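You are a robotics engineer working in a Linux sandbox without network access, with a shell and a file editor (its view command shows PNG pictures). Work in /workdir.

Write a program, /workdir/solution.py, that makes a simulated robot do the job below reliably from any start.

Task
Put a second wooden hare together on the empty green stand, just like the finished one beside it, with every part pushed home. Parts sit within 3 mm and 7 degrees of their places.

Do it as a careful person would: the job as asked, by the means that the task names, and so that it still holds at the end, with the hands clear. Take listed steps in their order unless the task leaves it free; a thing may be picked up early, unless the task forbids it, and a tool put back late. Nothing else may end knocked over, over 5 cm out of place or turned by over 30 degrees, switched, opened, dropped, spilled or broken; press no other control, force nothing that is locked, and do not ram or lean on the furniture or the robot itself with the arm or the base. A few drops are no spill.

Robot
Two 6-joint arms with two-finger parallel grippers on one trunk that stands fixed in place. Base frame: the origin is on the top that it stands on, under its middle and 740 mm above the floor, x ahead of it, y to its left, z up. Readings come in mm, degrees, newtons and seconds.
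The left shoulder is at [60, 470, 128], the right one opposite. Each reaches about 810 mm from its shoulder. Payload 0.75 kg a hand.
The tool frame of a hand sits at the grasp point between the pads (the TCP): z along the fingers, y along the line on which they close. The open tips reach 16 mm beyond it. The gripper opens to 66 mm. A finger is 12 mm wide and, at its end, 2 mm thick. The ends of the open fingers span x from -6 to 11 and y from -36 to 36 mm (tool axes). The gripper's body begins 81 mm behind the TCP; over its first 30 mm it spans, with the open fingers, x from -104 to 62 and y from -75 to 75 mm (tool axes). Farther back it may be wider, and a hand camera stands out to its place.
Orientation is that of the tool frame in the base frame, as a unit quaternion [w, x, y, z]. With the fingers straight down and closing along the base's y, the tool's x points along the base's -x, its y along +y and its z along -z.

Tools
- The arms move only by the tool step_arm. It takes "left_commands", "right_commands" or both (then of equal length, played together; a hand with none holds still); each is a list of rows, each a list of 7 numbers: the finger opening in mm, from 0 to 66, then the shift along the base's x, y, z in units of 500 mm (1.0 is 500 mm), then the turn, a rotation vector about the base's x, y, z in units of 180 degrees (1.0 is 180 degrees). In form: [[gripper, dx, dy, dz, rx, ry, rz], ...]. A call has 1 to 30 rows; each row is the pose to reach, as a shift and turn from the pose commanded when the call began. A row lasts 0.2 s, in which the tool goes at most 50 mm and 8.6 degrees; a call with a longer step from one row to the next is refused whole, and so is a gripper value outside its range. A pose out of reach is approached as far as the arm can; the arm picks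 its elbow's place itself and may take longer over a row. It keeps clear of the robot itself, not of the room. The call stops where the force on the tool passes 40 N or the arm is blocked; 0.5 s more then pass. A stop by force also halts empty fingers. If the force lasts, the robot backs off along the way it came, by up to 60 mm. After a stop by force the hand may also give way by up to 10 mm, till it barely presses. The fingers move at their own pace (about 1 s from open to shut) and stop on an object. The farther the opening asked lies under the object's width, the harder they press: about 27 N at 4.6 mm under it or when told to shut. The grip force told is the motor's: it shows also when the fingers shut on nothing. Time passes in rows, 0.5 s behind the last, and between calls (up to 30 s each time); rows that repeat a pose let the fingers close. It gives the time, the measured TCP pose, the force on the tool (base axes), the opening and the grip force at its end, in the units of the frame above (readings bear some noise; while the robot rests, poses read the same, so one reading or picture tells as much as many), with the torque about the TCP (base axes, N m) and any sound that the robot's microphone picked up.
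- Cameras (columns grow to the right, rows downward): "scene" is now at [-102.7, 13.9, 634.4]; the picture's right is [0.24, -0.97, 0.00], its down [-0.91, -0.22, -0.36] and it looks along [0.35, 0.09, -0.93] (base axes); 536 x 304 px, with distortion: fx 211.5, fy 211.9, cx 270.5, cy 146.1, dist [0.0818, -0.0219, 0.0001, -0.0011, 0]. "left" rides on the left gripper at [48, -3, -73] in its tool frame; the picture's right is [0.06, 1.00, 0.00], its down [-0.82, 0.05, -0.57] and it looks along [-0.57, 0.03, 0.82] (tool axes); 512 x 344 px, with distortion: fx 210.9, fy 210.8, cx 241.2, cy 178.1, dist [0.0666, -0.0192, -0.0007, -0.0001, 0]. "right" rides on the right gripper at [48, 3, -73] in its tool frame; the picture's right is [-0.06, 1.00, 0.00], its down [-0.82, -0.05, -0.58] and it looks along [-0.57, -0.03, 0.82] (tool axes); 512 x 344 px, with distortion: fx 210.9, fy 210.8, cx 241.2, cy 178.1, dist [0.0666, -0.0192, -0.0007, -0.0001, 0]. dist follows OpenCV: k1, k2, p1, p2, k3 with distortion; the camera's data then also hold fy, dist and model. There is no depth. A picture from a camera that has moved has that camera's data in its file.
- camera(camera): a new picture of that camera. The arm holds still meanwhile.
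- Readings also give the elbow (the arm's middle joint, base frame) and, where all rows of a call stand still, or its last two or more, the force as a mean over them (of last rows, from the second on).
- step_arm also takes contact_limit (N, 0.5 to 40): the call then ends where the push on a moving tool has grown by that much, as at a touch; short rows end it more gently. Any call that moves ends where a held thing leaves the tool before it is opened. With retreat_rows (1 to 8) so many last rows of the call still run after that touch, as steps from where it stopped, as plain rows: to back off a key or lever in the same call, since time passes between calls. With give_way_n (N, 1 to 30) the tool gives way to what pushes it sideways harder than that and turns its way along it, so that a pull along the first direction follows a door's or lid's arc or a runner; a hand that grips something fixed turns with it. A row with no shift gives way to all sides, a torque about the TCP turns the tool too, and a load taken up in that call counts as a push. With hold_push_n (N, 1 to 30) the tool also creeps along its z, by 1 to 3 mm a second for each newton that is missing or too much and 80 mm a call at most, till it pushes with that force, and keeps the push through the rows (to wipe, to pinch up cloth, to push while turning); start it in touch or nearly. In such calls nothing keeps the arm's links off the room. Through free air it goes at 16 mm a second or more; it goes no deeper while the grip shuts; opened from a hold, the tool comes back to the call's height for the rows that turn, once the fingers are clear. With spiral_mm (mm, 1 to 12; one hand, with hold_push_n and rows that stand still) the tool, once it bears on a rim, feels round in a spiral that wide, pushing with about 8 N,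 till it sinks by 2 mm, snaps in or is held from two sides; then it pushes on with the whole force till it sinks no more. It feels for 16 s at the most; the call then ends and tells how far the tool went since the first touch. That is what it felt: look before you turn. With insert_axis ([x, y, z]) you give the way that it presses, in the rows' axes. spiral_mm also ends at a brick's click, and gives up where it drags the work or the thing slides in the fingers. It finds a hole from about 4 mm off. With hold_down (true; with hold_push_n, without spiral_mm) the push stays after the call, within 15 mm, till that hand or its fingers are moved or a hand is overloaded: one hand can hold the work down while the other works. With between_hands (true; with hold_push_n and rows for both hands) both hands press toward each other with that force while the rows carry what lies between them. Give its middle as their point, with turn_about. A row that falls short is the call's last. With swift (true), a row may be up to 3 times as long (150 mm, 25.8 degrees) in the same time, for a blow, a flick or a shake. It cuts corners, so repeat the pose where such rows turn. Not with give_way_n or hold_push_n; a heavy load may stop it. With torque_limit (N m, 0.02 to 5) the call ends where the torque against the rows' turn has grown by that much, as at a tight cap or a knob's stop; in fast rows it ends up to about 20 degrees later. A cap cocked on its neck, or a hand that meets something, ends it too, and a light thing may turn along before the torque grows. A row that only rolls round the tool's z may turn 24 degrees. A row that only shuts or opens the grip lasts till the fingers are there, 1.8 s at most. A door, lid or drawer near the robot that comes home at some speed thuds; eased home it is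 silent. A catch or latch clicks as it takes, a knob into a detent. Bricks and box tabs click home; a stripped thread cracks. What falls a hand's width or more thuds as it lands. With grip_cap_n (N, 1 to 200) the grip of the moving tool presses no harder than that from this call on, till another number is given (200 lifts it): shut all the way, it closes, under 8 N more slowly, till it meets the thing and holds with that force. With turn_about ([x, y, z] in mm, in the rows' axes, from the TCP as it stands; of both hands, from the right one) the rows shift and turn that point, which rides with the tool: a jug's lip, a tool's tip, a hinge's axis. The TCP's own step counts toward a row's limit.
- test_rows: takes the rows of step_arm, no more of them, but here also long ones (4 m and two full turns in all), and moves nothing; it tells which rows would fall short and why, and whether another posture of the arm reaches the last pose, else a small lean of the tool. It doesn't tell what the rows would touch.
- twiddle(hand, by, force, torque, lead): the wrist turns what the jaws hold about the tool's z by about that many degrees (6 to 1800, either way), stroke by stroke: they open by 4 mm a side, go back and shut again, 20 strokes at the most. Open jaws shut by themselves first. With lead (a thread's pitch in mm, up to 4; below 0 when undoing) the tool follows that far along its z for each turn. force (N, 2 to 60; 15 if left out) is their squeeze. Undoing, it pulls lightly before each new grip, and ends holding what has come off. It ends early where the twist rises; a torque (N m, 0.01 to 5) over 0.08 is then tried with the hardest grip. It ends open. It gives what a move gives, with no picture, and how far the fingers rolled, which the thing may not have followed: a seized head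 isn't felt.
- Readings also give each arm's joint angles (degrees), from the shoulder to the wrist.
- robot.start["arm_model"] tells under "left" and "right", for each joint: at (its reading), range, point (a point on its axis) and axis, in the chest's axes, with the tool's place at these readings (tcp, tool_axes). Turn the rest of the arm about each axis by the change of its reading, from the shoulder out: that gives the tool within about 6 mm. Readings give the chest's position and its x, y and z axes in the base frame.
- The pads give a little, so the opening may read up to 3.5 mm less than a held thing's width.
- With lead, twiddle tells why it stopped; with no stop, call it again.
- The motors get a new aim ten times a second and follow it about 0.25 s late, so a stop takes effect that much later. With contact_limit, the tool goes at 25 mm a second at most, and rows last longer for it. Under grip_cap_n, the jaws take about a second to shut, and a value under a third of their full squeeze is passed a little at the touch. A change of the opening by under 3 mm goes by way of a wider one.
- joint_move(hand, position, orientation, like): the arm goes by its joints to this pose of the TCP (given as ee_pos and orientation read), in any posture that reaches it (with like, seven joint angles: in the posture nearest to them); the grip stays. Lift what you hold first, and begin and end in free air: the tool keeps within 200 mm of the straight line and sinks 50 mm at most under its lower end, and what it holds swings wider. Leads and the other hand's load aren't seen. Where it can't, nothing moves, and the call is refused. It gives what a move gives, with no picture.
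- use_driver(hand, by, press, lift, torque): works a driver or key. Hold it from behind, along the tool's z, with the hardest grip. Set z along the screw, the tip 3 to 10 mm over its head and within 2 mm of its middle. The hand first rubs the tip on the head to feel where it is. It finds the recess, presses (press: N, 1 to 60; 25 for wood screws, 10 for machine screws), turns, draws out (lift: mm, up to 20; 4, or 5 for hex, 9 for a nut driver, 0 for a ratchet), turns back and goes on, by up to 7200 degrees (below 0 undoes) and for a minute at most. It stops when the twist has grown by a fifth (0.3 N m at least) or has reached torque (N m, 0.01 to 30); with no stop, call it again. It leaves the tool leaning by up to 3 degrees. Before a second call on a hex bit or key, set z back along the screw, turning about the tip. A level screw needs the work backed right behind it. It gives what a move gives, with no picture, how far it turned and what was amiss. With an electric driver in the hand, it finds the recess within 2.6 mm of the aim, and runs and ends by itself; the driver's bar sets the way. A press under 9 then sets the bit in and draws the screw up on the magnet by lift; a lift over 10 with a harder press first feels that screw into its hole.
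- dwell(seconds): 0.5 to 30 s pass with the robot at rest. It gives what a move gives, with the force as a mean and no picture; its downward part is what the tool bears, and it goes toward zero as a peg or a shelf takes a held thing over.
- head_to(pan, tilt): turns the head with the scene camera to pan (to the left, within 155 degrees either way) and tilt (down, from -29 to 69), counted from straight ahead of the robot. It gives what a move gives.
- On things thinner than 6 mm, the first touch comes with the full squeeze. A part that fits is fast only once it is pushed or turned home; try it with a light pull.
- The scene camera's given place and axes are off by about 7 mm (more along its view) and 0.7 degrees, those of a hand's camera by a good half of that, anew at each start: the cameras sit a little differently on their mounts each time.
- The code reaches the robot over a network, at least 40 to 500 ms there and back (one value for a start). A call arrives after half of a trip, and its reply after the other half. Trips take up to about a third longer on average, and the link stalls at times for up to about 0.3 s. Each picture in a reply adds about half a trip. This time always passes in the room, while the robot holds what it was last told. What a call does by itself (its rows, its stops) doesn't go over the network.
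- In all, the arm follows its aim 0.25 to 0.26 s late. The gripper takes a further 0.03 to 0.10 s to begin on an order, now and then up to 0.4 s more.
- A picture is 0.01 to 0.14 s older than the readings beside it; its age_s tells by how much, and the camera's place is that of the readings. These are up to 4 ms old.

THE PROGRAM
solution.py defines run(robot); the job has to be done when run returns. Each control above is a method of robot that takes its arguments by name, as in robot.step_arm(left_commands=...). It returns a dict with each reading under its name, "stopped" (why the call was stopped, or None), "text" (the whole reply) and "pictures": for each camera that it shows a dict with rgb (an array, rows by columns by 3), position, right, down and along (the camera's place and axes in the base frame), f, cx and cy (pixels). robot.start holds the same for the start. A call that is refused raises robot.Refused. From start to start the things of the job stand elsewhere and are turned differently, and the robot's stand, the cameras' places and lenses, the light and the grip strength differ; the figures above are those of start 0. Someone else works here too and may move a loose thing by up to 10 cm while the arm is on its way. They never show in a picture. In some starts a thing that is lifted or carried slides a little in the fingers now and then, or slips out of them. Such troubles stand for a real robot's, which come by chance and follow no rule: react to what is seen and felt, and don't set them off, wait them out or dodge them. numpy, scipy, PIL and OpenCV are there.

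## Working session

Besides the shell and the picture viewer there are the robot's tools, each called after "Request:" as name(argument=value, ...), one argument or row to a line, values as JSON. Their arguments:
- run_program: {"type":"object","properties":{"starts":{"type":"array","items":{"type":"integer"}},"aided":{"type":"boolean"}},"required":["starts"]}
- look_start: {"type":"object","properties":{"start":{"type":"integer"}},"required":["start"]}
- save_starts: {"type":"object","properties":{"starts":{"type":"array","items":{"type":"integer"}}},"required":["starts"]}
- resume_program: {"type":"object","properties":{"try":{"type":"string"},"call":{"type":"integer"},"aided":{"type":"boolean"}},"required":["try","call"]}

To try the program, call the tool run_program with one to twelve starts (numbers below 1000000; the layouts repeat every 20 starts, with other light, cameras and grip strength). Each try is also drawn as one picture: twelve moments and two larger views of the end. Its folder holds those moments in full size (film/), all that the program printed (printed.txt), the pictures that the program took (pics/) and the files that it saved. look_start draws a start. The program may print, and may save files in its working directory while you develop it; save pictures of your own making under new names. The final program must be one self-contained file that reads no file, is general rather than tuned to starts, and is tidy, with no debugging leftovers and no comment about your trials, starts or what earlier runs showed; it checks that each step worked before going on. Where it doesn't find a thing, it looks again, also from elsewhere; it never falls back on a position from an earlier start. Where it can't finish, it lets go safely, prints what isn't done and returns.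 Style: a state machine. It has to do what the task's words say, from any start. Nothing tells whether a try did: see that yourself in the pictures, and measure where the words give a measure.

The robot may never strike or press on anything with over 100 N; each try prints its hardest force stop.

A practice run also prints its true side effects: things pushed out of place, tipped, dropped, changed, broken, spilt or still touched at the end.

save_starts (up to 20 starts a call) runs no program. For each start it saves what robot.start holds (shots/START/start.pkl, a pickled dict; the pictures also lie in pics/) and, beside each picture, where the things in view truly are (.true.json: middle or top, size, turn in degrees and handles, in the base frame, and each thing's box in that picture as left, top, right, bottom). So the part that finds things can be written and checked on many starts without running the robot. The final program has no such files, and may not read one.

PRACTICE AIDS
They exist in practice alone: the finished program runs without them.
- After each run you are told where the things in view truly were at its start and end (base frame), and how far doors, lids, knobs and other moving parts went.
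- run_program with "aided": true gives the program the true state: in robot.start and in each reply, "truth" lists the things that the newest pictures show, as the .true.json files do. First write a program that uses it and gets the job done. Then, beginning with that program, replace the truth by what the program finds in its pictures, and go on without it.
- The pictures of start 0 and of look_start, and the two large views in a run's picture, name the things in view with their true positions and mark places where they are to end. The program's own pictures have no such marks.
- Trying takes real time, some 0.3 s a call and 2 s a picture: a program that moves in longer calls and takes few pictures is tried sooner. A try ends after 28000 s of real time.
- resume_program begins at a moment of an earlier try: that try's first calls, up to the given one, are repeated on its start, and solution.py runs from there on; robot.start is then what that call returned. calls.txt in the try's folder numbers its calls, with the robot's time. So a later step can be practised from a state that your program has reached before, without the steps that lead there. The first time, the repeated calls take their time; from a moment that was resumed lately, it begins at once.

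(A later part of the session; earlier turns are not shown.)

```bash
cd /workdir; cat src/e_arm.py
```

```text
# ---------------------------------------------------------------- arms

UPPER_ARM, FOREARM, HAND = np.array([59.55, 0, 300]), 300.0, 199.7
JOINT_RANGE = np.array([[-40, 125], [-38, 70], [2, 178], [-175, 175], [12, 126], [-175, 175]], float)
TOOL_TO_HAND = shift(2.9, 0, 16.5)
MAX_OPENING = 66.0


class Blocked(Exception):
    """A move did not get where it was meant to."""


class Arm:
    """One arm: its kinematics, its calibration, and moves that make up for the play of its joints."""

    def __init__(self, robot, side):
        self.robot, self.side = robot, side
        self.sign = 1.0 if side == "right" else -1.0
        self.shoulder = np.add(robot.start["chest position"], robot.start["arm_model"][side]["point"][1])
        self.offsets = np.zeros(6)
        self.lag, self.looseness = np.zeros(6), np.ones(6)
        self.strain = np.zeros(3)
        self.grip = MAX_OPENING
        self.read(robot.start)
        self.nominal_mount = inverse(self.tool(self.joints)) @ Picture(robot.start["pictures"][side]).pose
        self.mount = self.nominal_mount
        self.camera_to_hand = inverse(self.mount) @ TOOL_TO_HAND
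        self.rest = self.joints_for(shift(330, -430 * self.sign, 270) @ DOWN)
        self.tint = BOARD_TINT
        self.load = None

    def read(self, reply):
        w, x, y, z = reply[self.side + "_orientation"]
        tool = frame(Rotation.from_quat([x, y, z, w]).as_matrix(), reply[self.side + "_ee_pos"])
        told = np.delete(reply[self.side + "_joint angles"], 2)
        joints = self.solve(tool)
        self.joints = joints if np.all(np.abs(joints - told) < 2) else told
        self.opening = reply[self.side + "_gripper_width"]
        self.force = np.array(reply.get(self.side + "_mean force", reply[self.side + "_force"]))
        self.reply = reply

    def links(self, joints):
        """Elbow, wrist and tool frame at these joint angles."""
        waist = shift(*self.shoulder) @ turn(Z, self.sign * joints[0])
        elbow = waist @ turn(Y, joints[1]) @ shift(*UPPER_ARM) @ turn(Y, joints[2] - 90)
        wrist = elbow @ shift(FOREARM) @ turn(X, self.sign * joints[3]) @ turn(Y, joints[4])
        return elbow, wrist, wrist @ turn(X, self.sign * joints[5]) @ shift(HAND) @ turn(Y, 90)

    def tool(self, joints):
        return self.links(joints)[2]

    def solve(self, tool):
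        """Joint angles for a tool frame; nan where it is out of reach."""
        wrist = tool[:3, 3] - HAND * tool[:3, 2] - self.shoulder
        upper = norm(UPPER_ARM)
        cosine = (wrist @ wrist - upper ** 2 - FOREARM ** 2) / (2 * upper * FOREARM)
        if abs(cosine) > 1:
            return np.full(6, np.nan)
        bend = np.arccos(cosine)
        lean = np.arctan2(norm(wrist[:2]), wrist[2]) - np.arctan2(FOREARM * np.sin(bend), upper + FOREARM * cosine)
        crank = np.arctan2(UPPER_ARM[0], UPPER_ARM[2])
        waist, shoulder, elbow = np.degrees([np.arctan2(wrist[1], wrist[0]), lean - crank, bend + crank])
        m = (turn(Z, waist) @ turn(Y, shoulder + elbow - 90)).T[:3, :3] @ (tool @ turn(Y, -90))[:3, :3]
        roll, pitch, spin = np.degrees([np.arctan2(m[1, 0], -m[2, 0]), np.arccos(np.clip(m[0, 0], -1, 1)),
                                        np.arctan2(m[0, 1], m[0, 2])])
        return np.array([self.sign * waist, shoulder, elbow, self.sign * roll, pitch, self.sign * spin])

    def camera_at(self, joints):
        return self.tool(joints + self.offsets) @ self.mount

    def hand_at(self, joints):
        return self.camera_at(joints) @ self.camera_to_hand

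    @property
    def hand(self):
        return self.hand_at(self.joints)

    def joints_for(self, hand):
        return self.solve(hand @ inverse(self.mount @ self.camera_to_hand)) - self.offsets

    def slack(self, joints):
        """Degrees to the nearest joint limit; negative where the posture is out of reach."""
        if np.isnan(joints).any():
            return -1.0
        stretched = joints[2] - 25
        return min(np.min(joints - JOINT_RANGE[:, 0]), np.min(JOINT_RANGE[:, 1] - joints), stretched)

    def levers(self, joints):
        """How far the upper arm and the forearm reach out."""
        shoulder, elbow = np.radians(np.cumsum(joints[1:3]))
        return UPPER_ARM @ [np.cos(shoulder), 0, np.sin(shoulder)], FOREARM * np.sin(elbow)

    def sag(self, joints):
        """By how much each joint sinks from its command under the arm's weight."""
        upper, fore = self.levers(joints)
        return np.array([0, 0.0031 * upper + 0.0017 * fore, 0.0015 * fore, 0, 0, 0])

    def play(self, joints):
        """By how much each joint trails its command; the shoulder's grows with its load."""
        return self.looseness * [0.12, np.clip(0.1 + 0.0016 * sum(self.levers(joints)), 0.4, 0.95), 0.4, 0.2, 0.22, 0.15]

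    def gauge(self):
        """Measures the play of the shoulder and the elbow by rocking them to and fro."""
        swing, lost = np.array([0, -2.8, 2.2, 0, 0, 0]), []
        for sign in (1, -1, 1, -1, 1):
            before = self.joints
            step = difference(self.tool(before + sign * swing), self.tool(before))
            self.call([step / 2, step, step])
            lost.append(np.abs(swing) - np.abs(self.joints - before))
        self.looseness[1:3] *= 0.92 * (np.mean(lost[1:], 0) / 2 / self.play(self.joints))[1:3].clip(0.4, 1.4)
        self.lag = np.where(swing, np.sign(swing) * self.play(self.joints), self.lag)

    def call(self, rows, **options):
        rows = [[float(self.grip), *map(float, np.r_[row[:3] / 500, row[3:] / 180])] for row in rows]
        try:
            reply = self.robot.step_arm(**{self.side + "_commands": rows}, **options)
        except self.robot.Refused as refusal:
            raise Blocked(str(refusal)) from refusal
        self.read(reply)
        if self.load and self.opening < 0.6 * self.load.width:
            raise Blocked(f"the {self.load.kind.name} slipped out of the fingers")
        return reply

    def follow(self, path, pace=45.0, settle=0, ease=False):
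        """Runs through a list of joint angles, pace mm a row at most, and stays at the last for some rows.

        With ease, joints that stay are left in the middle of their play, where they stay put best.
        """
        aims = [self.joints + self.lag - self.sag(self.joints)]
        self.lag = self.lag * (not ease)
        for last, joints in zip([self.joints, *path], path):
            self.lag = np.where(np.abs(joints - last) > 0.03, np.sign(joints - last) * self.play(joints), self.lag)
            aims.append(joints + self.lag - self.sag(joints))
        rows = []
        for last, aim in zip(aims, aims[1:]):
            count = 1
            while True:
                poses = [self.tool(last + (aim - last) * k / count) for k in range(count + 1)]
                steps = np.array([difference(b, a) for a, b in zip(poses, poses[1:])])
                excess = max(norm(steps[:, :3]).max() / pace, norm(steps[:, 3:]).max() / 8.2)
                if excess <= 1:
                    break
                count = max(count + 1, int(count * excess))
            rows += poses[1:]
        origin, rows = self.tool(aims[0]), rows + rows[-1:] * settle
        while rows:
            now, rows = rows[:21], rows[21:]
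            stopped = self.call([difference(row, origin) for row in now])["stopped"]
            if stopped:
                self.lag = np.zeros(6)
                raise Blocked(stopped)
            origin = now[-1]

    def line(self, hand, step=8.0):
        """Joint angles along the straight line from here to a pose of the hand."""
        start = self.hand
        change = difference(hand, start)
        count = int(max(norm(change[:3]) / step, norm(change[3:]) / 6)) + 1
        path = [self.joints_for(nudge(start, change * (k + 1) / count)) for k in range(count)]
        if np.isnan(path).any():
            raise Blocked("out of reach")
        return path

    def glide(self, hand, pace=15.0):
        self.strain = np.zeros(3)
        self.follow(self.line(hand, min(pace, 8)), pace, 1)

    def effect(self, point):
        """How a degree of each joint shifts a point of the hand and turns the hand."""
        return np.array([difference(self.hand_at(self.joints + 0.1 * e), self.hand, point) / 0.1 for e in np.eye(6)]).T

    def correction(self, miss, point, spread):
        """The joint step that best makes up for a small miss of a point of the hand.

        Every joint that moves adds some scatter, and one that turns back through its play adds more,
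        so only those are moved that are worth it.
        """
        error, effect = miss / spread, self.effect(point) / spread[:, None]
        options, backlash = [], 0.05 + 0.25 * self.play(self.joints)
        for moved in map(np.array, product((True, False), repeat=6)):
            columns, step = effect[:, moved], np.zeros(6)
            step[moved] = np.linalg.solve(columns.T @ columns + 0.02 * np.eye(moved.sum()), columns.T @ error)
            scatter = moved * np.where(step * self.lag >= 0, 0.05, backlash)
            options.append((np.sum((error - effect @ step) ** 2) + np.sum((effect * scatter) ** 2), step))
        return min(options, key=itemgetter(0))[1]

    def thread(self, hand, way, point, depth, push):
        """Feeds a point of the hand to a depth through a mouth, at which it is when the hand has this pose.

        Where it can, the shoulder alone makes the stroke; it waits near the mouth, and on its rim, while the others take aim.
        """
        def remaining():
            return difference(hand, self.hand, point)[:3] @ way

        swing = self.effect(point)[:3, 1]
        if abs(unit(swing) @ way) < 0.93:
            return self.creep(shift(*depth * way) @ hand, way, point, push=push)
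        stroke = np.eye(6)[1] / (swing @ way)
        spread = np.r_[0.25 + 0.9 * np.abs(way), 1.5 - 0.8 * np.abs(way)]
        behind, left, patience = self.strain @ way, remaining(), 9
        for _ in range(30):
            held_up = behind > 1.5 and -1.5 < left < 1.5
            miss = difference(hand, self.hand_at(self.joints + max(left, 0) * stroke), point)
            miss[:3] -= (miss[:3] @ way) * way
            aim = self.correction(miss, point, spread) * (np.abs(miss / spread).max() > 1.6 and (left > 0.3 or held_up))
            if left < 0.8 - depth:
                break
            if aim.any() and left < 7 and patience > 0:
                step, patience = 0, patience - (2 if held_up else 1)
            elif behind > (push if self.force @ way < -3.5 else push + 4):
                break
            else:
                step, aim = 2.2, aim * (left >= 7)
            self.follow([self.joints + aim + step * stroke], ease=True)
            done, left = left - remaining(), remaining()
            behind = behind / 3 if done > max(0.6 * step, 0.8) else behind + (step - done) * (step > 0)
        self.strain = behind * way

    def creep(self, hand, way, point=(0, 0, 0), stride=2.0, push=3.5, spread=0.4):
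        """Inches along a way toward a pose of the hand, keeping a point of it on that line.

        A hand that is held up only pushes straight on, till it is push mm behind its orders. Returns the distance left.
        """
        def remaining():
            return difference(hand, self.hand, point)[:3] @ way

        spread = np.r_[spread + 0.3 * np.abs(way), 0.8, 0.8, 0.8]
        behind, left = 0.0, remaining()
        for _ in range(int(max(left, 0) / stride + push) + 7):
            bearing = self.force @ way < -3.5
            if left < 0.7 or behind > (push if bearing else push + 4):
                break
            step = min(left, stride)
            goal = shift(*step * way) @ self.hand if behind > 1 else shift(*(step - left) * way) @ hand
            self.follow([self.joints + self.correction(difference(goal, self.hand, point), point, spread)])
            done, left = left - remaining(), remaining()
            behind = behind + step - done if done < 0.6 * step else behind / 3
        self.strain = self.strain + behind * way
        return left

    def relax(self):
        """Takes back the orders that the hand could not follow, so that it stops pressing."""
        strain, self.strain = self.strain, np.zeros(3)
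        if norm(strain) > 1:
            self.call([np.r_[-strain, 0, 0, 0]])
        height = self.hand[2, 3]
        for _ in range(6):
            if self.force[2] > 4.5 and self.hand[2, 3] < height + 0.6:
                self.call([np.r_[2.5 * Z, 0, 0, 0]])

        self.grip = float(np.clip(opening, 0, MAX_OPENING))
        self.call([np.zeros(6)])

    def shapes(self, joints=None, opening=None):
        """The hand, the forearm and what the hand holds, as they would be at these joint angles."""
        joints = self.joints if joints is None else joints
        elbow, _, tool = self.links(joints + self.offsets)
        hand = tool @ self.mount @ self.camera_to_hand
        held = [(self.load.kind.shape, hand @ self.load.in_hand)] if self.load else []
        return hand_shapes(hand, self.opening if opening is None else opening) + [(FOREARM_SHAPE, elbow)] + held

    def look(self):
        picture = Picture(self.robot.camera(camera=self.side)["pictures"][self.side], self.tint)
        picture.arm, picture.joints, picture.opening = self, self.joints, self.opening
        return self.place(picture)

    def place(self, picture):
        """Gives one of this arm's pictures its pose according to the calibration."""
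        picture.pose = self.camera_at(picture.joints)
        picture.riders = hand_shapes(self.camera_to_hand, picture.opening)[:2]
        return picture

    def viewpoint(self, target, azimuth, elevation, distance, squint=27):
        """The pose of the hand whose camera sees a point so many degrees off the fingers' direction."""
        hand = turn(Z, azimuth) @ turn(Y, elevation + squint - 90) @ DOWN
        eye = target - distance * (turn(Z, azimuth) @ turn(Y, elevation))[:3, 0]
        return shift(*(eye - (hand @ inverse(self.camera_to_hand))[:3, 3])) @ hand

    def find_fingers(self, pictures):
        """Measures how the camera sits on the hand, from the open fingers in its pictures."""
        view = copy.copy(pictures[0])
        view.pose, view.riders = np.eye(4), []
        view.image = np.mean([picture.image for picture in pictures], 0)
        view.paints = np.broadcast_to(np.uint8(255 / (1 + (view.image.mean(2) / 105) ** 6)), view.paints.shape)
        ends, roots = fingers(round(view.opening, 1))
        pose = inverse(self.nominal_mount) @ TOOL_TO_HAND
        pose = shortlist([view], ends, [shift(z=depth) @ pose for depth in range(-20, 21, 2)], grid(16, 1.5), 1)[0]
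        for reaches in ((8, 6, 4), (4, 3, 2, 2)):
            pose = fit([view], ends, pose, stiffness((4, 4, 4, 0.2, 0.2, 0.2)), [(roots, pose)], reaches).pose
        self.camera_to_hand = pose
        self.mount = TOOL_TO_HAND @ inverse(pose)


def calibrate(arms, sightings, stand):
    """Finds joint offsets and camera mounts under which all sightings show the stand in one place.

    A sighting is an arm, its joint angles, the stand's pose in its camera, and a weighting matrix.
    """
    seats = [TOOL_TO_HAND @ inverse(arm.camera_to_hand) for arm in arms]
    spread = np.r_[np.tile([1, 1, 1, 2.5, 1.5, 2, 1.5, 1.5, 1.5, 0.4, 0.4, 0.4], len(arms)), 10, 10, 3]

    def misfit(values):
        for arm, seat, own in zip(arms, seats, values[:-3].reshape(-1, 12)):
            arm.offsets, arm.mount = own[:6], nudge(seat, own[6:], inverse(seat)[:3, 3])
        pose = nudge(stand, np.r_[values[-3:-1], 0, 0, 0, values[-1]])
        errors = [weight @ difference(arm.camera_at(joints) @ seen, pose, STAND.middle)
                  for arm, joints, seen, weight in sightings]
        return np.concatenate([*errors, values / spread])

    values = least_squares(misfit, np.zeros(len(spread)), loss="soft_l1", xtol=1e-4).x
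    misfit(values)
    return nudge(stand, np.r_[values[-3:-1], 0, 0, 0, values[-1]])
```

```bash
cd /workdir; cat src/i_job.py
```

```text
# ---------------------------------------------------------------- the job

TRIES = 12
HOME = 1.4
# How to hold a part on each attempt to enter its seat: aside in two directions, and twisted.
PROBES = (0, 0, 0), (0, 0, 0), (0, 0, 3.5), (0, 0, -3.5), (0.8, 0, 0), (-0.8, 0, 0), (0, 0.8, 0), (0, -0.8, 0)


class Job:
    """The state machine. Each state is a method that returns the next state, or None at the end."""

    def __init__(self, robot):
        self.robot, self.room = robot, Room([Arm(robot, "left"), Arm(robot, "right")])
        self.finder = Finder(robot, self.room)
        self.tries, self.setbacks, self.standing_out = Counter(), [], {}
        self.arm = self.watcher = self.part = self.grasp = self.planner = None
        self.origin = self.target = self.seat = self.offset = self.probes = None
        self.calibrated, self.watch_posts = False, []

    def run(self):
        state = self.survey
        while state:
            try:
                state = state()
            except (Blocked, self.robot.Refused, ValueError, np.linalg.LinAlgError) as trouble:
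                print("Setback:", trouble)
                state = self.recover if state != self.finish else None

    def may_try(self, what, limit):
        self.tries[what] += 1
        return self.tries[what] <= limit

    # ---- finding out and choosing

    def survey(self):
        """Finds the stand, calibrates the arms on it and finds the parts."""
        if not self.may_try("survey", 3):
            return self.finish
        if not any(self.finder.find_stands(self.finder.overview(pan)) for pan in (0, 25, -25)):
            return self.survey
        pictures = self.finder.calibrate()
        if pictures is None:
            return self.survey
        self.calibrated = True
        self.finder.search(pictures, 2)
        return self.choose

    def choose(self):
        """Decides which part is next and how to take it up."""
        room, finder = self.room, self.finder
        due = [kind for kind in KINDS if room.free_seats(kind) and self.tries[kind] < TRIES * len(kind.seats)
               and not (kind in NEEDS and room.free_seats(NEEDS[kind]))]
        if not due:
            return self.review
        kind = due[0]
        self.tries[kind] += 1
        overview = finder.take_stock()
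        finder.search([overview], 2, finder.clutter)
        in_doubt = not room.found(kind, PLAIN) and self.tries[kind] > 3 and self.may_try(("doubt", kind), 1)
        if in_doubt or not room.found(kind):
            finder.search([finder.overview()] + finder.sweep(), 5)
        parts = sorted(room.found(kind), key=self.rank)
        others = [part for part in room.loose if part.kind is not kind and not part.engaged]
        boxed_in = [part for part in others if kind is BODY and self.tries[kind] < 4 and Planner(room, part).boxed_in()]
        in_the_way = [other for other in others if any(norm(other.middle - part.middle) < 90 for part in parts)]
        for part in boxed_in + parts + in_the_way:
            self.planner = Planner(room, part, finder.free_spots(overview, part), self.setbacks, part.kind is kind)
            grip = self.planner.first_grip()
            if grip:
                self.part, (self.arm, self.grasp, self.arm.grip) = part, grip
                return self.pick
        self.tries[kind] += 2
        if parts:
            return self.choose
        room.set_fitted(room.fitted + [(kind, room.free_seats(kind)[0])])
        return self.examine

    def rank(self, part):
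        """Sorts parts of one kind: doubtful ones and those that gave trouble come last, lying ones first."""
        troubles = sum(norm(hand[:3, 3] - part.middle) < 40 for _, hand in self.setbacks)
        return troubles / 20 - min(part.score, PLAIN), part.pose[2, 2]

    # ---- handling a part

    def pick(self):
        """Takes the part up, and measures how it sits in the fingers."""
        arm, part, grasp, finder = self.arm, self.part, self.grasp, self.finder
        self.setbacks.append((arm, part.pose @ grasp.hand))
        self.room.travel(arm, part.pose @ grasp.hand @ shift(z=-APPROACH))
        for back in (16, 0):
            if finder.see_loose(arm, part) < FAINT:
                self.room.loose.remove(part)
                self.withdraw(0 if back else APPROACH - 16)
                return self.choose
            hand = part.pose @ grasp.hand
            if back:
                arm.glide(hand @ shift(z=-back))
        if arm.creep(hand, hand[:3, 2], stride=4, push=4, spread=0.5) > 2.5:
            raise Blocked(f"the fingers did not get round the {part.kind.name}")
        arm.relax()
        opening = arm.opening
        arm.set_grip(0)
        if not max(3, grasp.width - 5) < arm.opening < grasp.width + 4:
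            arm.set_grip(opening)
            self.room.loose.remove(part)
            raise Blocked(f"the grip missed the {part.kind.name}")
        in_hand = inverse(arm.hand) @ part.pose
        part.in_hand = shift(y=-(in_hand @ grasp.hand)[1, 3]) @ in_hand
        arm.load, part.width, part.twists = part, arm.opening, 0.0
        self.origin, self.watch_posts, self.tries["carry"] = part.pose, [], 0
        if part.engaged:
            self.draw_out()
        else:
            arm.glide(shift(z=22) @ arm.hand, 8)
        part.engaged = False
        finder.see_held([arm.look()], part)
        self.setbacks.pop()
        return self.carry

    def draw_out(self):
        """Pulls the held part gently out of a slot or off its seat."""
        arm, kind = self.arm, self.part.kind
        way = -(arm.hand @ self.part.in_hand)[:3, :3] @ kind.way
        if arm.creep(shift(*(kind.travel + 6) * way) @ arm.hand, way, stride=4, push=9) > 5:
            raise Blocked(f"the {kind.name} did not come free")

    def carry(self):
        """Decides where the held part goes."""
        self.target, self.seat = self.planner.destination(self.arm, self.grasp, self.may_try("carry", 3))
        if self.target:
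            return self.approach
        if self.seat is None or self.tries["carry"] > 5:
            self.seat = self.origin
        return self.set_down if self.tries["carry"] < 8 else self.lower

    def set_down(self):
        """Puts the part on a free spot, to be taken up anew."""
        arm, part = self.arm, self.part
        self.room.travel(arm, shift(z=25) @ self.seat @ inverse(part.in_hand))
        self.finder.see_held([arm.look()], part)
        arm.glide(shift(z=9) @ self.seat @ inverse(part.in_hand))
        arm.creep(shift(z=-12) @ self.seat @ inverse(part.in_hand), -Z, push=2.5, spread=0.8)
        return self.let_go

    def lower(self):
        """Lowers the part straight down, where there is no way to a better spot."""
        arm, part = self.arm, self.part
        if self.may_try(("lower", part), 2):
            resting_place = self.room.laid(part.kind.shape, arm.hand @ part.in_hand)
            arm.creep(shift(z=-8) @ resting_place @ inverse(part.in_hand), -Z, stride=5, push=2.5, spread=1)
        return self.let_go

    def let_go(self):
        """Leaves the part where it is, as a loose one."""
        part = self.part
        self.release()
        part.certainty = stiffness((3, 3, 2, 5, 5, 5))
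        if self.finder.see_loose(self.arm, part) < SEEN:
            self.room.loose.remove(part)
        return self.choose

    def release(self):
        """Opens the fingers as far as there is room, and draws them back."""
        arm, part = self.arm, self.part
        arm.relax()
        part.pose, part.in_hand, arm.load = arm.hand @ part.in_hand, None, None
        things = self.room.things(part)
        openings = [min(arm.opening + spare, MAX_OPENING) for spare in (16, 11, 7)]
        arm.set_grip(next((wide for wide in openings if clearance(hand_shapes(arm.hand, wide), things, 1) >= 1), openings[-1]))
        self.withdraw(APPROACH)

    def withdraw(self, distance):
        """Draws the hand back along its fingers, or as far as the arm can."""
        arm = self.arm
        for back in np.arange(distance, 0, -8):
            if arm.slack(arm.joints_for(arm.hand @ shift(z=-back))) > 0:
                return arm.glide(arm.hand @ shift(z=-back), 12)

    # ---- putting a part in

    def sight(self):
        """Looks at the held part and its seat. Returns how far it is out of the seat, and its offset to the side."""
        kind, (number, spin) = self.part.kind, self.target
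        self.seat = self.finder.see_seat(self.arm, self.watcher, number) @ spin
        miss = carry(inverse(self.seat) @ self.part.pose, kind.joint) - kind.joint
        return -miss @ kind.way, miss - (miss @ kind.way) * kind.way

    def aim(self, out):
        """The pose of the hand that holds the part so far out of its seat."""
        return self.seat @ shift(*-out * self.part.kind.way) @ self.offset @ inverse(self.part.in_hand)

    def course(self, out):
        """That pose, the way into the seat, and the point of the hand that enters first."""
        kind = self.part.kind
        return self.aim(out), self.seat[:3, :3] @ kind.way, carry(self.part.in_hand, kind.joint)

    def approach(self):
        """Brings the part before its seat, and the other hand's camera to its side."""
        arm, kind = self.arm, self.part.kind
        self.seat, self.offset = self.planner.seated(*self.target), np.eye(4)
        self.probes = iter(PROBES)
        self.setbacks.append((arm, self.aim(0)))
        self.room.travel(arm, self.aim(kind.travel + HOVER))
        hands = [self.aim(kind.travel + 5), self.aim(0), self.aim(0) @ shift(z=-APPROACH), arm.hand]
        point = carry(self.seat, kind.joint - (kind.travel + 5) * kind.way)
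        self.watcher = self.finder.post_watcher(arm, point, hands, self.watch_posts)
        if self.watcher:
            self.watch_posts.append(self.watcher.camera_at(self.watcher.joints)[:3, 3])
        self.sight()
        return self.line_up

    def line_up(self):
        """Holds the part just short of its seat, squarely before it."""
        arm, kind, probe = self.arm, self.part.kind, next(self.probes, None)
        if probe is None:
            raise Blocked(f"the {kind.name} would not enter its seat")
        self.offset = shift(*np.dot(probe[:2], [X, np.cross(kind.way, X)])) @ turn(kind.way, probe[2])
        for _ in range(4):
            if norm(difference(self.aim(0), arm.hand)[3:]) > 14:
                self.setbacks.pop()
                self.watch_posts = []
                return self.carry
            arm.glide(self.aim(kind.travel + 14), 8)
            self.sight()
            miss = difference(self.aim(kind.travel + 14), arm.hand, carry(self.part.in_hand, kind.joint))
            if norm(miss[:3]) < 5 and norm(miss[3:]) < 5:
                return self.enter
        raise Blocked(f"the {kind.name} could not be lined up")

    def enter(self):
        """Centres the part on its seat, and feels it in by a few millimetres."""
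        arm, kind = self.arm, self.part.kind
        for depth, push in ((-6, 3), (4.5, 3), (4.5, 4.5)):
            arm.thread(*self.course(kind.travel), depth, push)
            out, aside = self.sight()
            if out < kind.travel - 2.5 and norm(aside) < 3:
                self.offset[:3, 3] = aside
                return self.push_home
            if kind is ARM and depth > 0 and out > kind.travel - 1.2:
                break
        arm.relax()
        arm.glide(shift(*-14 * self.course(0)[1]) @ arm.hand, 8)
        return self.line_up

    def push_home(self):
        """Slides the part to the end of its seat and lets go of it."""
        for _ in range(3):
            self.arm.creep(*self.course(-2 if self.part.kind.way[2] else -1), stride=3, push=3, spread=0.7)
            out, self.offset[:3, 3] = self.sight()
            if out < 1.6:
                break
        self.release()
        self.setbacks.pop()
        self.room.loose.remove(self.part)
        self.room.set_fitted(self.room.fitted + [(self.part.kind, self.target[0])])
        return self.check

    # ---- checking

    def check(self):
        """Looks at the part that was last put in, from where the hands are."""
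        kind, number = self.room.fitted[-1]
        found, out = self.finder.judge(self.finder.watch(self.arm, self.watcher), kind, number)
        home = found.score > 0.3 and found.count > 30 and out < (3.5 if kind is ARM else HOME)
        return self.choose if home else self.examine

    def examine(self):
        """Looks at the part that was last put in, from two new sides."""
        room, (kind, number) = self.room, self.room.fitted[-1]
        point = carry(room.stand @ kind.seats[number], kind.shape.middle)
        self.assess(self.finder.view_hare(point, 2, 170, (kind, number)), kind, number)
        return self.press

    def assess(self, pictures, kind, number):
        """Notes what is to be done about a part of the hare: nothing, pressing it in, or putting it in anew."""
        room = self.room
        if not pictures:
            return
        found, out = self.finder.judge(pictures, kind, number)
        self.standing_out.pop((kind, number), None)
        if found.count < 25 or found.score > SEEN and out < HOME:
            return
        if found.score > SEEN and kind is ARM:
            self.standing_out[kind, number] = out
        elif kind not in [NEEDS.get(other) for other, _ in room.fitted]:
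            room.set_fitted([entry for entry in room.fitted if entry != (kind, number)])
            if found.score > SEEN:
                room.loose.append(Part(kind, found.pose, stiffness((2, 2, 2, 2, 2, 2)), engaged=True))

    def press(self):
        """Pushes an arm of the hare that stands out home with the shut fingertips."""
        room = self.room
        entry = next((entry for entry in self.standing_out if self.may_try(entry, 5)), None)
        if entry is None:
            return self.choose
        kind, number = entry
        planner, seat = Planner(room, Part(kind, None, None), setbacks=self.setbacks), room.stand @ kind.seats[number]
        choice = cheapest(product(room.arms, pokes()), lambda arm, poke: planner.awkwardness(arm, seat @ poke.hand),
                          lambda arm, poke: planner.fitting(arm, poke, seat))[1]
        if choice is None:
            return self.press
        arm, poke = self.arm, _ = choice

        def aim(out):
            return room.stand @ kind.seats[number] @ shift(*-out * kind.way) @ poke.hand

        self.setbacks.append((arm, aim(0)))
        arm.set_grip(30)
        room.travel(arm, aim(kind.travel + HOVER))
        self.finder.agree([arm.look()])
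        arm.set_grip(0)
        arm.glide(aim(self.standing_out[entry] + 6), 8)
        arm.creep(aim(-0.7 - 0.7 * self.tries[entry]), seat[:3, :3] @ kind.way, spread=0.8)
        arm.relax()
        arm.glide(aim(kind.travel + HOVER))
        self.setbacks.pop()
        del self.standing_out[entry]
        return self.press

    def review(self):
        """Looks at the whole hare from all round."""
        room = self.room
        if not self.may_try("review", 7):
            return self.finish
        pictures = self.finder.view_hare(carry(room.stand, [-10, 0, 85]), 4, 220)
        before = len(room.fitted)
        for kind, number in room.fitted[::-1]:
            self.assess(pictures, kind, number)
        to_press = any(self.tries[entry] < 5 for entry in self.standing_out)
        return self.press if to_press or len(room.fitted) < before else self.finish

    # ---- trouble and the end

    def recover(self):
        """Gets clear after a move that failed."""
        room, arm = self.room, self.arm
        if not self.may_try("recover", 30):
            return self.finish
        if not self.calibrated:
            return self.survey
        if arm is None:
            return self.choose
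        arm.relax()
        if arm.load and arm.opening < 0.6 * arm.load.width:
            room.loose.remove(arm.load)
            arm.load = None
        if arm.load is None:
            self.withdraw(APPROACH if arm.hand[2, 3] < 200 else 0)
            return self.choose
        if self.may_try(("back off", self.part.kind, self.tries[self.part.kind], self.tries["carry"]), 2):
            if self.part.engaged or clearance(arm.shapes()[4:], [(room.hare, room.stand)]) < 5:
                self.draw_out()
            elif arm.hand[2, 3] < 60:
                arm.glide(shift(z=25) @ arm.hand, 8)
        return self.carry

    def finish(self):
        """Takes the hands away and tells what is not done."""
        room = self.room
        for arm in room.arms:
            try:
                if arm.load:
                    self.lower()
                    self.release()
                room.park(arm)
            except Blocked as trouble:
                print(f"The {arm.side} arm could not park:", trouble)
        undone = [f"{kind.name} not fitted" for kind in KINDS for _ in room.free_seats(kind)]
        undone += [f"{kind.name} stands {out:.1f} mm out" for (kind, _), out in self.standing_out.items()]
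        print("Not done: " + ", ".join(undone) if undone else "The hare is complete.")


def run(robot):
    Job(robot).run()
```

```bash
cd /workdir; cat dev/x7.py dev/x6.py dev/x3.py dev/hooks.py; cat dev/rs.py
```

```text
def run(robot):
    job=restore(robot); arm,kind=job.arm,job.part.kind; rng=np.random.default_rng(1); res=[]
    try:
        job.sight(); stats={}
        for trial in range(4):
          for var in ((2,.4),(1.3,.22),(2,.2),(3,.22)):
            job.offset=shift(rng.normal(0,1.5),0,rng.normal(0,1.5)); arm.glide(job.aim(kind.travel+34),8); arm.glide(job.aim(kind.travel+26),8)
            job.offset=np.eye(4); hand,way,point=job.course(kind.travel+7); f=arm.follow; line=[]
            def g(path,*a,**k):
                f(path,*a,**k); d=difference(arm.hand,hand,point); line.append(np.r_[d[:3]@way,d[0],d[2],d[3:]])
            arm.follow=g
            try: arm.creep(hand,way,point,stride=var[0],spread=var[1])
            finally: del arm.follow
            log(var,' '.join(f'{-l[0]:.0f}:{l[1]:.1f},{l[2]:.1f}' for l in line)); stats.setdefault(var,[]).extend(line[2:])
        for var,l in stats.items(): l=np.array(l); log('STAT',var,len(l),'mean',l[:,1:].mean(0),'rms',np.sqrt((l[:,1:]**2).mean(0)))
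        for trial in range(8):
            job.probes=iter(PROBES); n=NCALL[0]; job.setbacks=[0]
            s=job.line_up()
            if s!=job.enter: print('no line up'); break
            s=job.enter(); ok=s==job.push_home
            res.append(f"{'Y' if ok else 'n'}{NCALL[0]-n}")
            if ok:
                arm.relax(); out,_=job.sight(); way=job.course(0)[1]
                arm.creep(shift(*-(kind.travel+7-out)*way)@arm.hand,-way,stride=4,push=9)
            job.offset=shift(rng.normal(0,2),0,rng.normal(0,2)); arm.glide(job.aim(kind.travel+20),8); job.sight()
        print(res,job.room.stand[:2,3],heading(job.room.stand))
    except Exception: log(traceback.format_exc()); print('EXC',traceback.format_exc()[-300:])
    finally:
        for d in SAVED: d['tint']=job.room.arms[d['side']=='right'].tint
        dump(job.room)
def run(robot):
    job=restore(robot); arm,kind=job.arm,job.part.kind; rng=np.random.default_rng(1); res=[]
    try:
        job.sight()
        for trial in range(10):
            job.probes=iter(PROBES); n=NCALL[0]; job.setbacks=[0]
            s=job.line_up()
            if s!=job.enter: print('no line up'); break
            s=job.enter(); ok=s==job.push_home
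            res.append(f"{'Y' if ok else 'n'}{NCALL[0]-n}")
            if ok:
                arm.relax(); out,_=job.sight(); way=job.course(0)[1]
                arm.creep(shift(*-(kind.travel+7-out)*way)@arm.hand,-way,stride=4,push=9)
            job.offset=shift(*rng.normal(0,2,2)); arm.glide(job.aim(kind.travel+20),8); job.sight()
        print(res,job.room.stand[:2,3],heading(job.room.stand))
    except Exception: log(traceback.format_exc()); print('EXC',traceback.format_exc()[-300:])
    finally:
        for d in SAVED: d['tint']=job.room.arms[d['side']=='right'].tint
        dump(job.room)
def note(tag,name,pose,pics,score=0,count=0):
    FITS.append(dict(tag=tag,name=name,pose=pose,score=score,count=count,pics=[p.index for p in pics],call=NCALL[0]))
def shape_name(shape):
    for k in KINDS:
        if shape is k.shape: return k.name
    if shape is STAND: return 'stand'
    if shape is BOARD: return 'board'
    if shape is FINISHED_HARE: return 'model'
    return getattr(shape,'label',None)
_assembly=assembly
def assembly(fitted):
    s=_assembly(fitted); s.label=tuple((k.name,n) for k,n in fitted); return s
LAST={}; Idx=namedtuple('Idx','index')
_fit_together=fit_together
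def fit_together(pictures,guesses,*a,**k):
    R=_fit_together(pictures,guesses,*a,**k)
    for r,g in zip(R,guesses): LAST[id(r.pose)]=(r,g[0],[Idx(p.index) for p in pictures])
    while len(LAST)>200: LAST.pop(next(iter(LAST)))
    return R
def wrap(cls,name,after=None,before=None):
    f=getattr(cls,name)
    def g(self,*a,**k):
        b=before(self,*a,**k) if before else None
        t=time.process_time(); r=f(self,*a,**k)
        if after: after(self,r,b,time.process_time()-t,*a,**k)
        return r
    g.__name__=name; setattr(cls,name,g)
def scored(tag,pose):
    e=LAST.get(id(pose))
    if not e: return '-'
    r,shape,pics=e; note(tag,shape_name(shape),r.pose,pics,r.score,r.count); return f'{r.score:.2f}/{r.count} pic{[p.index for p in pics]}'
_best_fit=best_fit; BEST=[]
def best_fit(*a,**k):
    r=_best_fit(*a,**k); BEST.append(r); del BEST[:-3]; return r
def state_log(name):
    def before(job,*a,**k):
        log(f'== {name} t={job.room.arms[0].robot.time:.0f} cpu={time.process_time()-T0:.0f}',job.part.kind.name if job.part and name not in('choose','review','finish') else '')
    def after(job,r,b,dt,*a,**k):
        if name=='survey' and job.room.stand is not None: log('  stand',pstr(job.room.stand),'board',pstr(job.room.board),'model',pstr(job.room.model),[a.offsets for a in job.room.arms],'loose',[a.looseness[1:3] for a in job.room.arms])
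        if name=='choose' and r==job.pick: log('  ->',job.part.kind.name,pstr(job.part.pose),job.arm.side,'w',job.grasp.width,'open',job.arm.grip,'cost',round(job.grasp.cost,1),round(job.planner.taking(job.arm,job.grasp)[0],1),'z',(job.part.pose@job.grasp.hand)[:3,2])
        if name=='carry': log('  ->',job.target and (job.target[0],round(heading(job.target[1]))),job.seat is not None and pstr(job.seat))
    wrap(Job,name,after,before)
for n in 'survey choose pick carry set_down let_go approach line_up enter push_home check examine press review recover finish'.split(): state_log(n)
wrap(Finder,'identify',lambda s,r,b,dt,pics,kind,pt: log('   identify',kind.name,'at',np.round(pt),pstr(r.pose),scored('id',r.pose),f'{dt:.1f}s'))
wrap(Finder,'identify_propped',lambda s,r,b,dt,pics,kind,pt: log('   identify propped',kind.name,pstr(r.pose),scored('idp',r.pose),r.score>0,f'{dt:.1f}s'))
wrap(Finder,'inspect',lambda s,r,b,dt,pt,kinds: log('  inspect',r))
wrap(Finder,'take_stock',lambda s,r,b,dt: log('  stock pic',r.index,'lost',[(p.kind.name,np.round(p.middle)) for p in b if p not in s.room.loose],'missing',[k.name for k in s.room.missing()]),lambda s:list(s.room.loose))
wrap(Finder,'see_loose',lambda s,r,b,dt,arm,part: log(f'   loose {r>FAINT}',difference(part.pose,b,part.kind.shape.middle),scored('loose',BEST[-1].pose)),lambda s,arm,part:part.pose)
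def held_after(s,r,b,dt,pics,part):
    note('held',part.kind.name,part.pose,pics)
    fs=[e[0] for e in list(LAST.values())[-40:] if e[1] is part.kind.shape and [p.index for p in e[2]]==[p.index for p in pics]]
    log('   held',difference(part.in_hand,b,part.kind.shape.middle),' '.join(f'{f.score:.2f}/{f.count}' for f in fs),f'pic{[p.index for p in pics]} w{pics[-1].opening:.1f} {dt:.1f}s')
wrap(Finder,'see_held',held_after,lambda s,pics,part:part.in_hand)
wrap(Finder,'see_peg',lambda s,r,b,dt,pics,egg,o: log(f'   peg {heading(inverse(b)@egg.pose):.1f} {BEST[-1].score:.2f}/{BEST[-1].count} now {(heading(egg.pose)+45)%90-45:.1f} true',[(t['yaw']+45)%90-45 for t in SPY[0].truth or [] if t['name']=='peg egg']),lambda s,pics,egg,o:egg.pose)
wrap(Finder,'find_hare',lambda s,r,b,dt,pic,o: log('   hare',*((difference(r,b),scored('hare',r)) if r is not None else (False,pic.index)),f'{dt:.1f}s'),lambda s,pic,o:s.room.stand)
def agree_after(s,r,b,dt,pics,others=()):
    for p in r:
        d=SAVED[p.index]; d.update(pose=p.pose,hand=p.pose@p.arm.camera_to_hand)
        if p.bystanders: d['holder']=(p.bystanders[0][1],s.room.other(p.arm).opening)
        for f in FITS[-8:]:
            if f['tag']=='hare' and f['pics']==[p.index]: f['pose']=s.room.stand
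wrap(Finder,'agree',agree_after)
def seat_after(s,r,b,dt,arm,w,n):
    (base,bs,pics),(held,hs,_)=list(LAST.values())[-2:]
    note('base',shape_name(bs),base.pose,pics,base.score,base.count); note('held',shape_name(hs),held.pose,pics,held.score,held.count)
    log(f'   joint base {base.score:.2f}/{base.count}',difference(r,s.room.stand@arm.load.kind.seats[n]),f'held {held.score:.2f}/{held.count} {dt:.1f}s')
wrap(Finder,'see_seat',seat_after)
wrap(Finder,'post_watcher',lambda s,r,b,dt,arm,pt,*a: log('   watcher',r and (np.round(r.camera_at(r.joints)[:3,3]-pt),'own',np.round(arm.camera_at(arm.joints)[:3,3]-pt)),f'{dt:.1f}s'))
wrap(Finder,'judge',lambda s,r,b,dt,pics,kind,n: log('   judge',kind.name,n,f'out {r[1]:.2f}',scored('judge',r[0].pose),f'{dt:.1f}s'))
wrap(Job,'sight',lambda j,r,b,dt: log(f'  sight out {r[0]:.2f} aside {r[1]} turn {rotation_vector(inverse(j.seat)@j.part.pose)}'))
wrap(Arm,'creep',lambda a,r,b,dt,*x,**k: log(f'   creep left {r:.1f} strain {a.strain} calls {NCALL[0]-b} F {a.force}'),lambda a,*x,**k:NCALL[0])
wrap(Arm,'set_grip',lambda a,r,b,dt,o: log(f'   grip {o:.1f} -> {a.opening:.1f}'))
wrap(Room,'go',lambda s,r,b,dt,arm,goal,*m: EXTRA.setdefault('go',[]).append(difference(arm.hand,arm.hand_at(goal))))
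_print=print
def print(*a,**k):
    if k.get('file') is None: log('PRINT',*a)
    _print(*[str(x)[:150] for x in a] if k.get('file') is None else a,**k)
def run(robot):
    spy=Spy(robot); SPY.append(spy); job=Job(spy)
    try: job.run()
    except Exception: log(traceback.format_exc()); print('EXC',traceback.format_exc()[-300:])
    finally:
        for d in SAVED: d['tint']=job.finder.head_tint if d['side']=='scene' else job.room.arms[d['side']=='right'].tint
        dump(job.room)
# ================= dev hooks
import pickle, time, traceback
np.set_printoptions(suppress=True,linewidth=220,precision=2)
LOG=open('log.txt','w'); SAVED=[]; NCALL=[0]; FITS=[]; EXTRA={}; T0=time.process_time()
def log(*a): print(f'[{NCALL[0]}]',*a,file=LOG,flush=True)
def pstr(T): return f'{np.round(T[:3,3],1)} h{heading(T):.1f} t{angle_between(T[:3,2],Z):.1f}'
class Spy:
    def __init__(s,robot): s._r=robot; s.start=robot.start; s.Refused=robot.Refused; s.truth=None; s.camera_name='start'; s.time=0
    def __getattr__(s,name):
        def f(**k):
            if NCALL[0]>CAP[0]: raise SystemError('call cap')
            r=getattr(s._r,name)(**k); NCALL[0]+=1
            if name=='step_arm': MOVES.append((NCALL[0],k,{a:b for a,b in r.items() if a not in('text','pictures','truth')}))
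            s.time=r.get('time',s.time)
            if r.get('stopped'): log('   STOPPED',r['stopped'])
            if any(w in r.get('text','') for w in ('sound','click','thud','heard')): log('   SOUND',r['text'][-120:].replace('\n','|'))
            if name=='camera': s.truth=r.get('truth'); s.camera_name=k['camera']
            return r
        return f
_init=Picture.__init__
def init(self,data,*a,**k):
    _init(self,data,*a,**k); self.index=len(SAVED); self.side=SPY[0].camera_name
    SAVED.append(dict(rgb=cv2.imencode('.png',data['rgb'])[1],focus=self.focus,centre=self.centre,lens=self.lens,joints=None,opening=None,side=self.side,call=NCALL[0],pose=self.pose,truth=SPY[0].truth,hand=None))
Picture.__init__=init
_place=Arm.place
def place(self,p):
    _place(self,p); SAVED[p.index].update(joints=p.joints,opening=p.opening,pose=p.pose,hand=p.pose@self.camera_to_hand); return p
Arm.place=place
SPY=[]; MOVES=[]; CAP=[1300]
NAMES={'hare feet':FEET,'hare body':BODY,'hare arm':ARM,'bow collar':COLLAR,'hare head':HEAD,'hare ear':EAR,'peg egg':EGG}
def dump(room):
    pickle.dump(dict(pics=SAVED,moves=MOVES,start={a:b for a,b in SPY[0].start.items() if a!='pictures'},fits=FITS,cal={a.side:(a.offsets,a.mount,a.camera_to_hand) for a in room.arms},board=room.board,stand=room.stand,model=room.model,**EXTRA),open('dump.pkl','wb'))
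    import resource; log('cpu',time.process_time()-T0,'rss',resource.getrusage(0).ru_maxrss//1024)
_overview=Finder.overview
def overview(self,*a,**k):
    p=_overview(self,*a,**k); SAVED[p.index].update(pose=p.pose); return p
Finder.overview=overview
_thread=Arm.thread
def thread(self,hand,way,point,depth,push):
    f=self.follow; line=[]
    def g(path,*a,**k):
        b=self.joints; f(path,*a,**k); d=difference(self.hand,hand,point); s=d[:3]-(d[:3]@way)*way
        line.append(f"{''.join(str(i+1) for i in range(6) if abs(path[0][i]-b[i])>1e-3)}:{-d[:3]@way:.1f}/{norm(s):.1f}/F{-self.force@way:.0f}")
    self.follow=g
    try: _thread(self,hand,way,point,depth,push)
    finally: del self.follow
    log('   thread',depth,' '.join(line),f'strain {norm(self.strain):.1f}')
Arm.thread=thread
"""python rs.py RUN:CALL ... -> state.py (to be built in before the experiment)"""
from ov import *
import re,base64,zlib
S={}
for arg in sys.argv[1:]:
    run,call=arg.split(':'); call=int(call); D=load(run); log=open(f'/workdir/runs/{run}/log.txt').read()
    start=dict(D['start']); start.pop('truth',None)
    r=[x for x in D['moves'] if x[0]<=call][-1][2]
    loose=[[float(v) for v in m.split(',')] for m in re.findall(r'array\(\[(.*?)\]\)',re.search(r' loose (\[array.*)',log)[1])]
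    F=[f for f in D['fits'] if f['call']<=call and f['pose'] is not None]
    hare=[f for f in F if f['tag']=='hare'][-1]; held=[f for f in F if f['tag']=='held'][-1]; pic=D['pics'][held['pics'][-1]]
    nominal={s:D['pics'][i]['pose'] for i,s in enumerate(('left','right'))}
    S[round(r['time'])]=dict(start=start,reply=r,cal=D['cal'],loose=loose,tint={s:[d for d in D['pics'][5:] if d['side']==s][0]['tint'] for s in ('left','right')},nominal=nominal,
        stand=hare['pose'],fitted=hare['name'] if isinstance(hare['name'],tuple) else (),board=D['board'],model=D['model'],kind=held['name'],in_hand=inverse(pic['hand'])@held['pose'],side=pic['side'],width=pic['opening'])
    print(arg,r['time'],hare['name'],held['name'],pic['side'])
open('state.py','w').write('import base64,zlib\nSTATES=pickle.loads(zlib.decompress(base64.b64decode('+repr(base64.b64encode(zlib.compress(pickle.dumps(S))))+')))\n'+'''
def restore(robot):
    t=robot.start.get('time') or robot.dwell(seconds=.5)['time']; S=STATES[min(STATES,key=lambda k:abs(k-t))]; spy=Spy(robot); SPY.append(spy)
    spy.start=dict(S['start']); spy.start['pictures']={s:dict(rgb=np.zeros((8,8,3),np.uint8),f=1,cx=1,cy=1,right=T[:3,0],down=T[:3,1],along=T[:3,2],position=T[:3,3]) for s,T in S['nominal'].items()}
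    job=Job(spy); room=job.room; K={k.name:k for k in KINDS}
    for a,l in zip(room.arms,S['loose']):
        a.offsets,a.mount,a.camera_to_hand=S['cal'][a.side]; a.tint=S['tint'][a.side]; a.looseness[1:3]=l; a.read(S['reply'])
    room.stand,room.board,room.model=S['stand'],S['board'],S['model']; room.set_fitted([(K[k],n) for k,n in S['fitted']])
    arm=job.arm=room.arms[S['side']=='right']; job.watcher=room.other(arm); arm.grip=0
    part=job.part=arm.load=Part(K[S['kind']],arm.hand@S['in_hand'],np.eye(6),in_hand=S['in_hand'],width=S['width']); room.loose.append(part)
    job.target=min(((n,s) for n in room.free_seats(part.kind) for s in spins(part.kind.turns)),key=lambda t:norm(difference(room.stand@part.kind.seats[t[0]]@t[1],part.pose)))
    job.offset=np.eye(4); job.calibrated=True
    return job
''')
```

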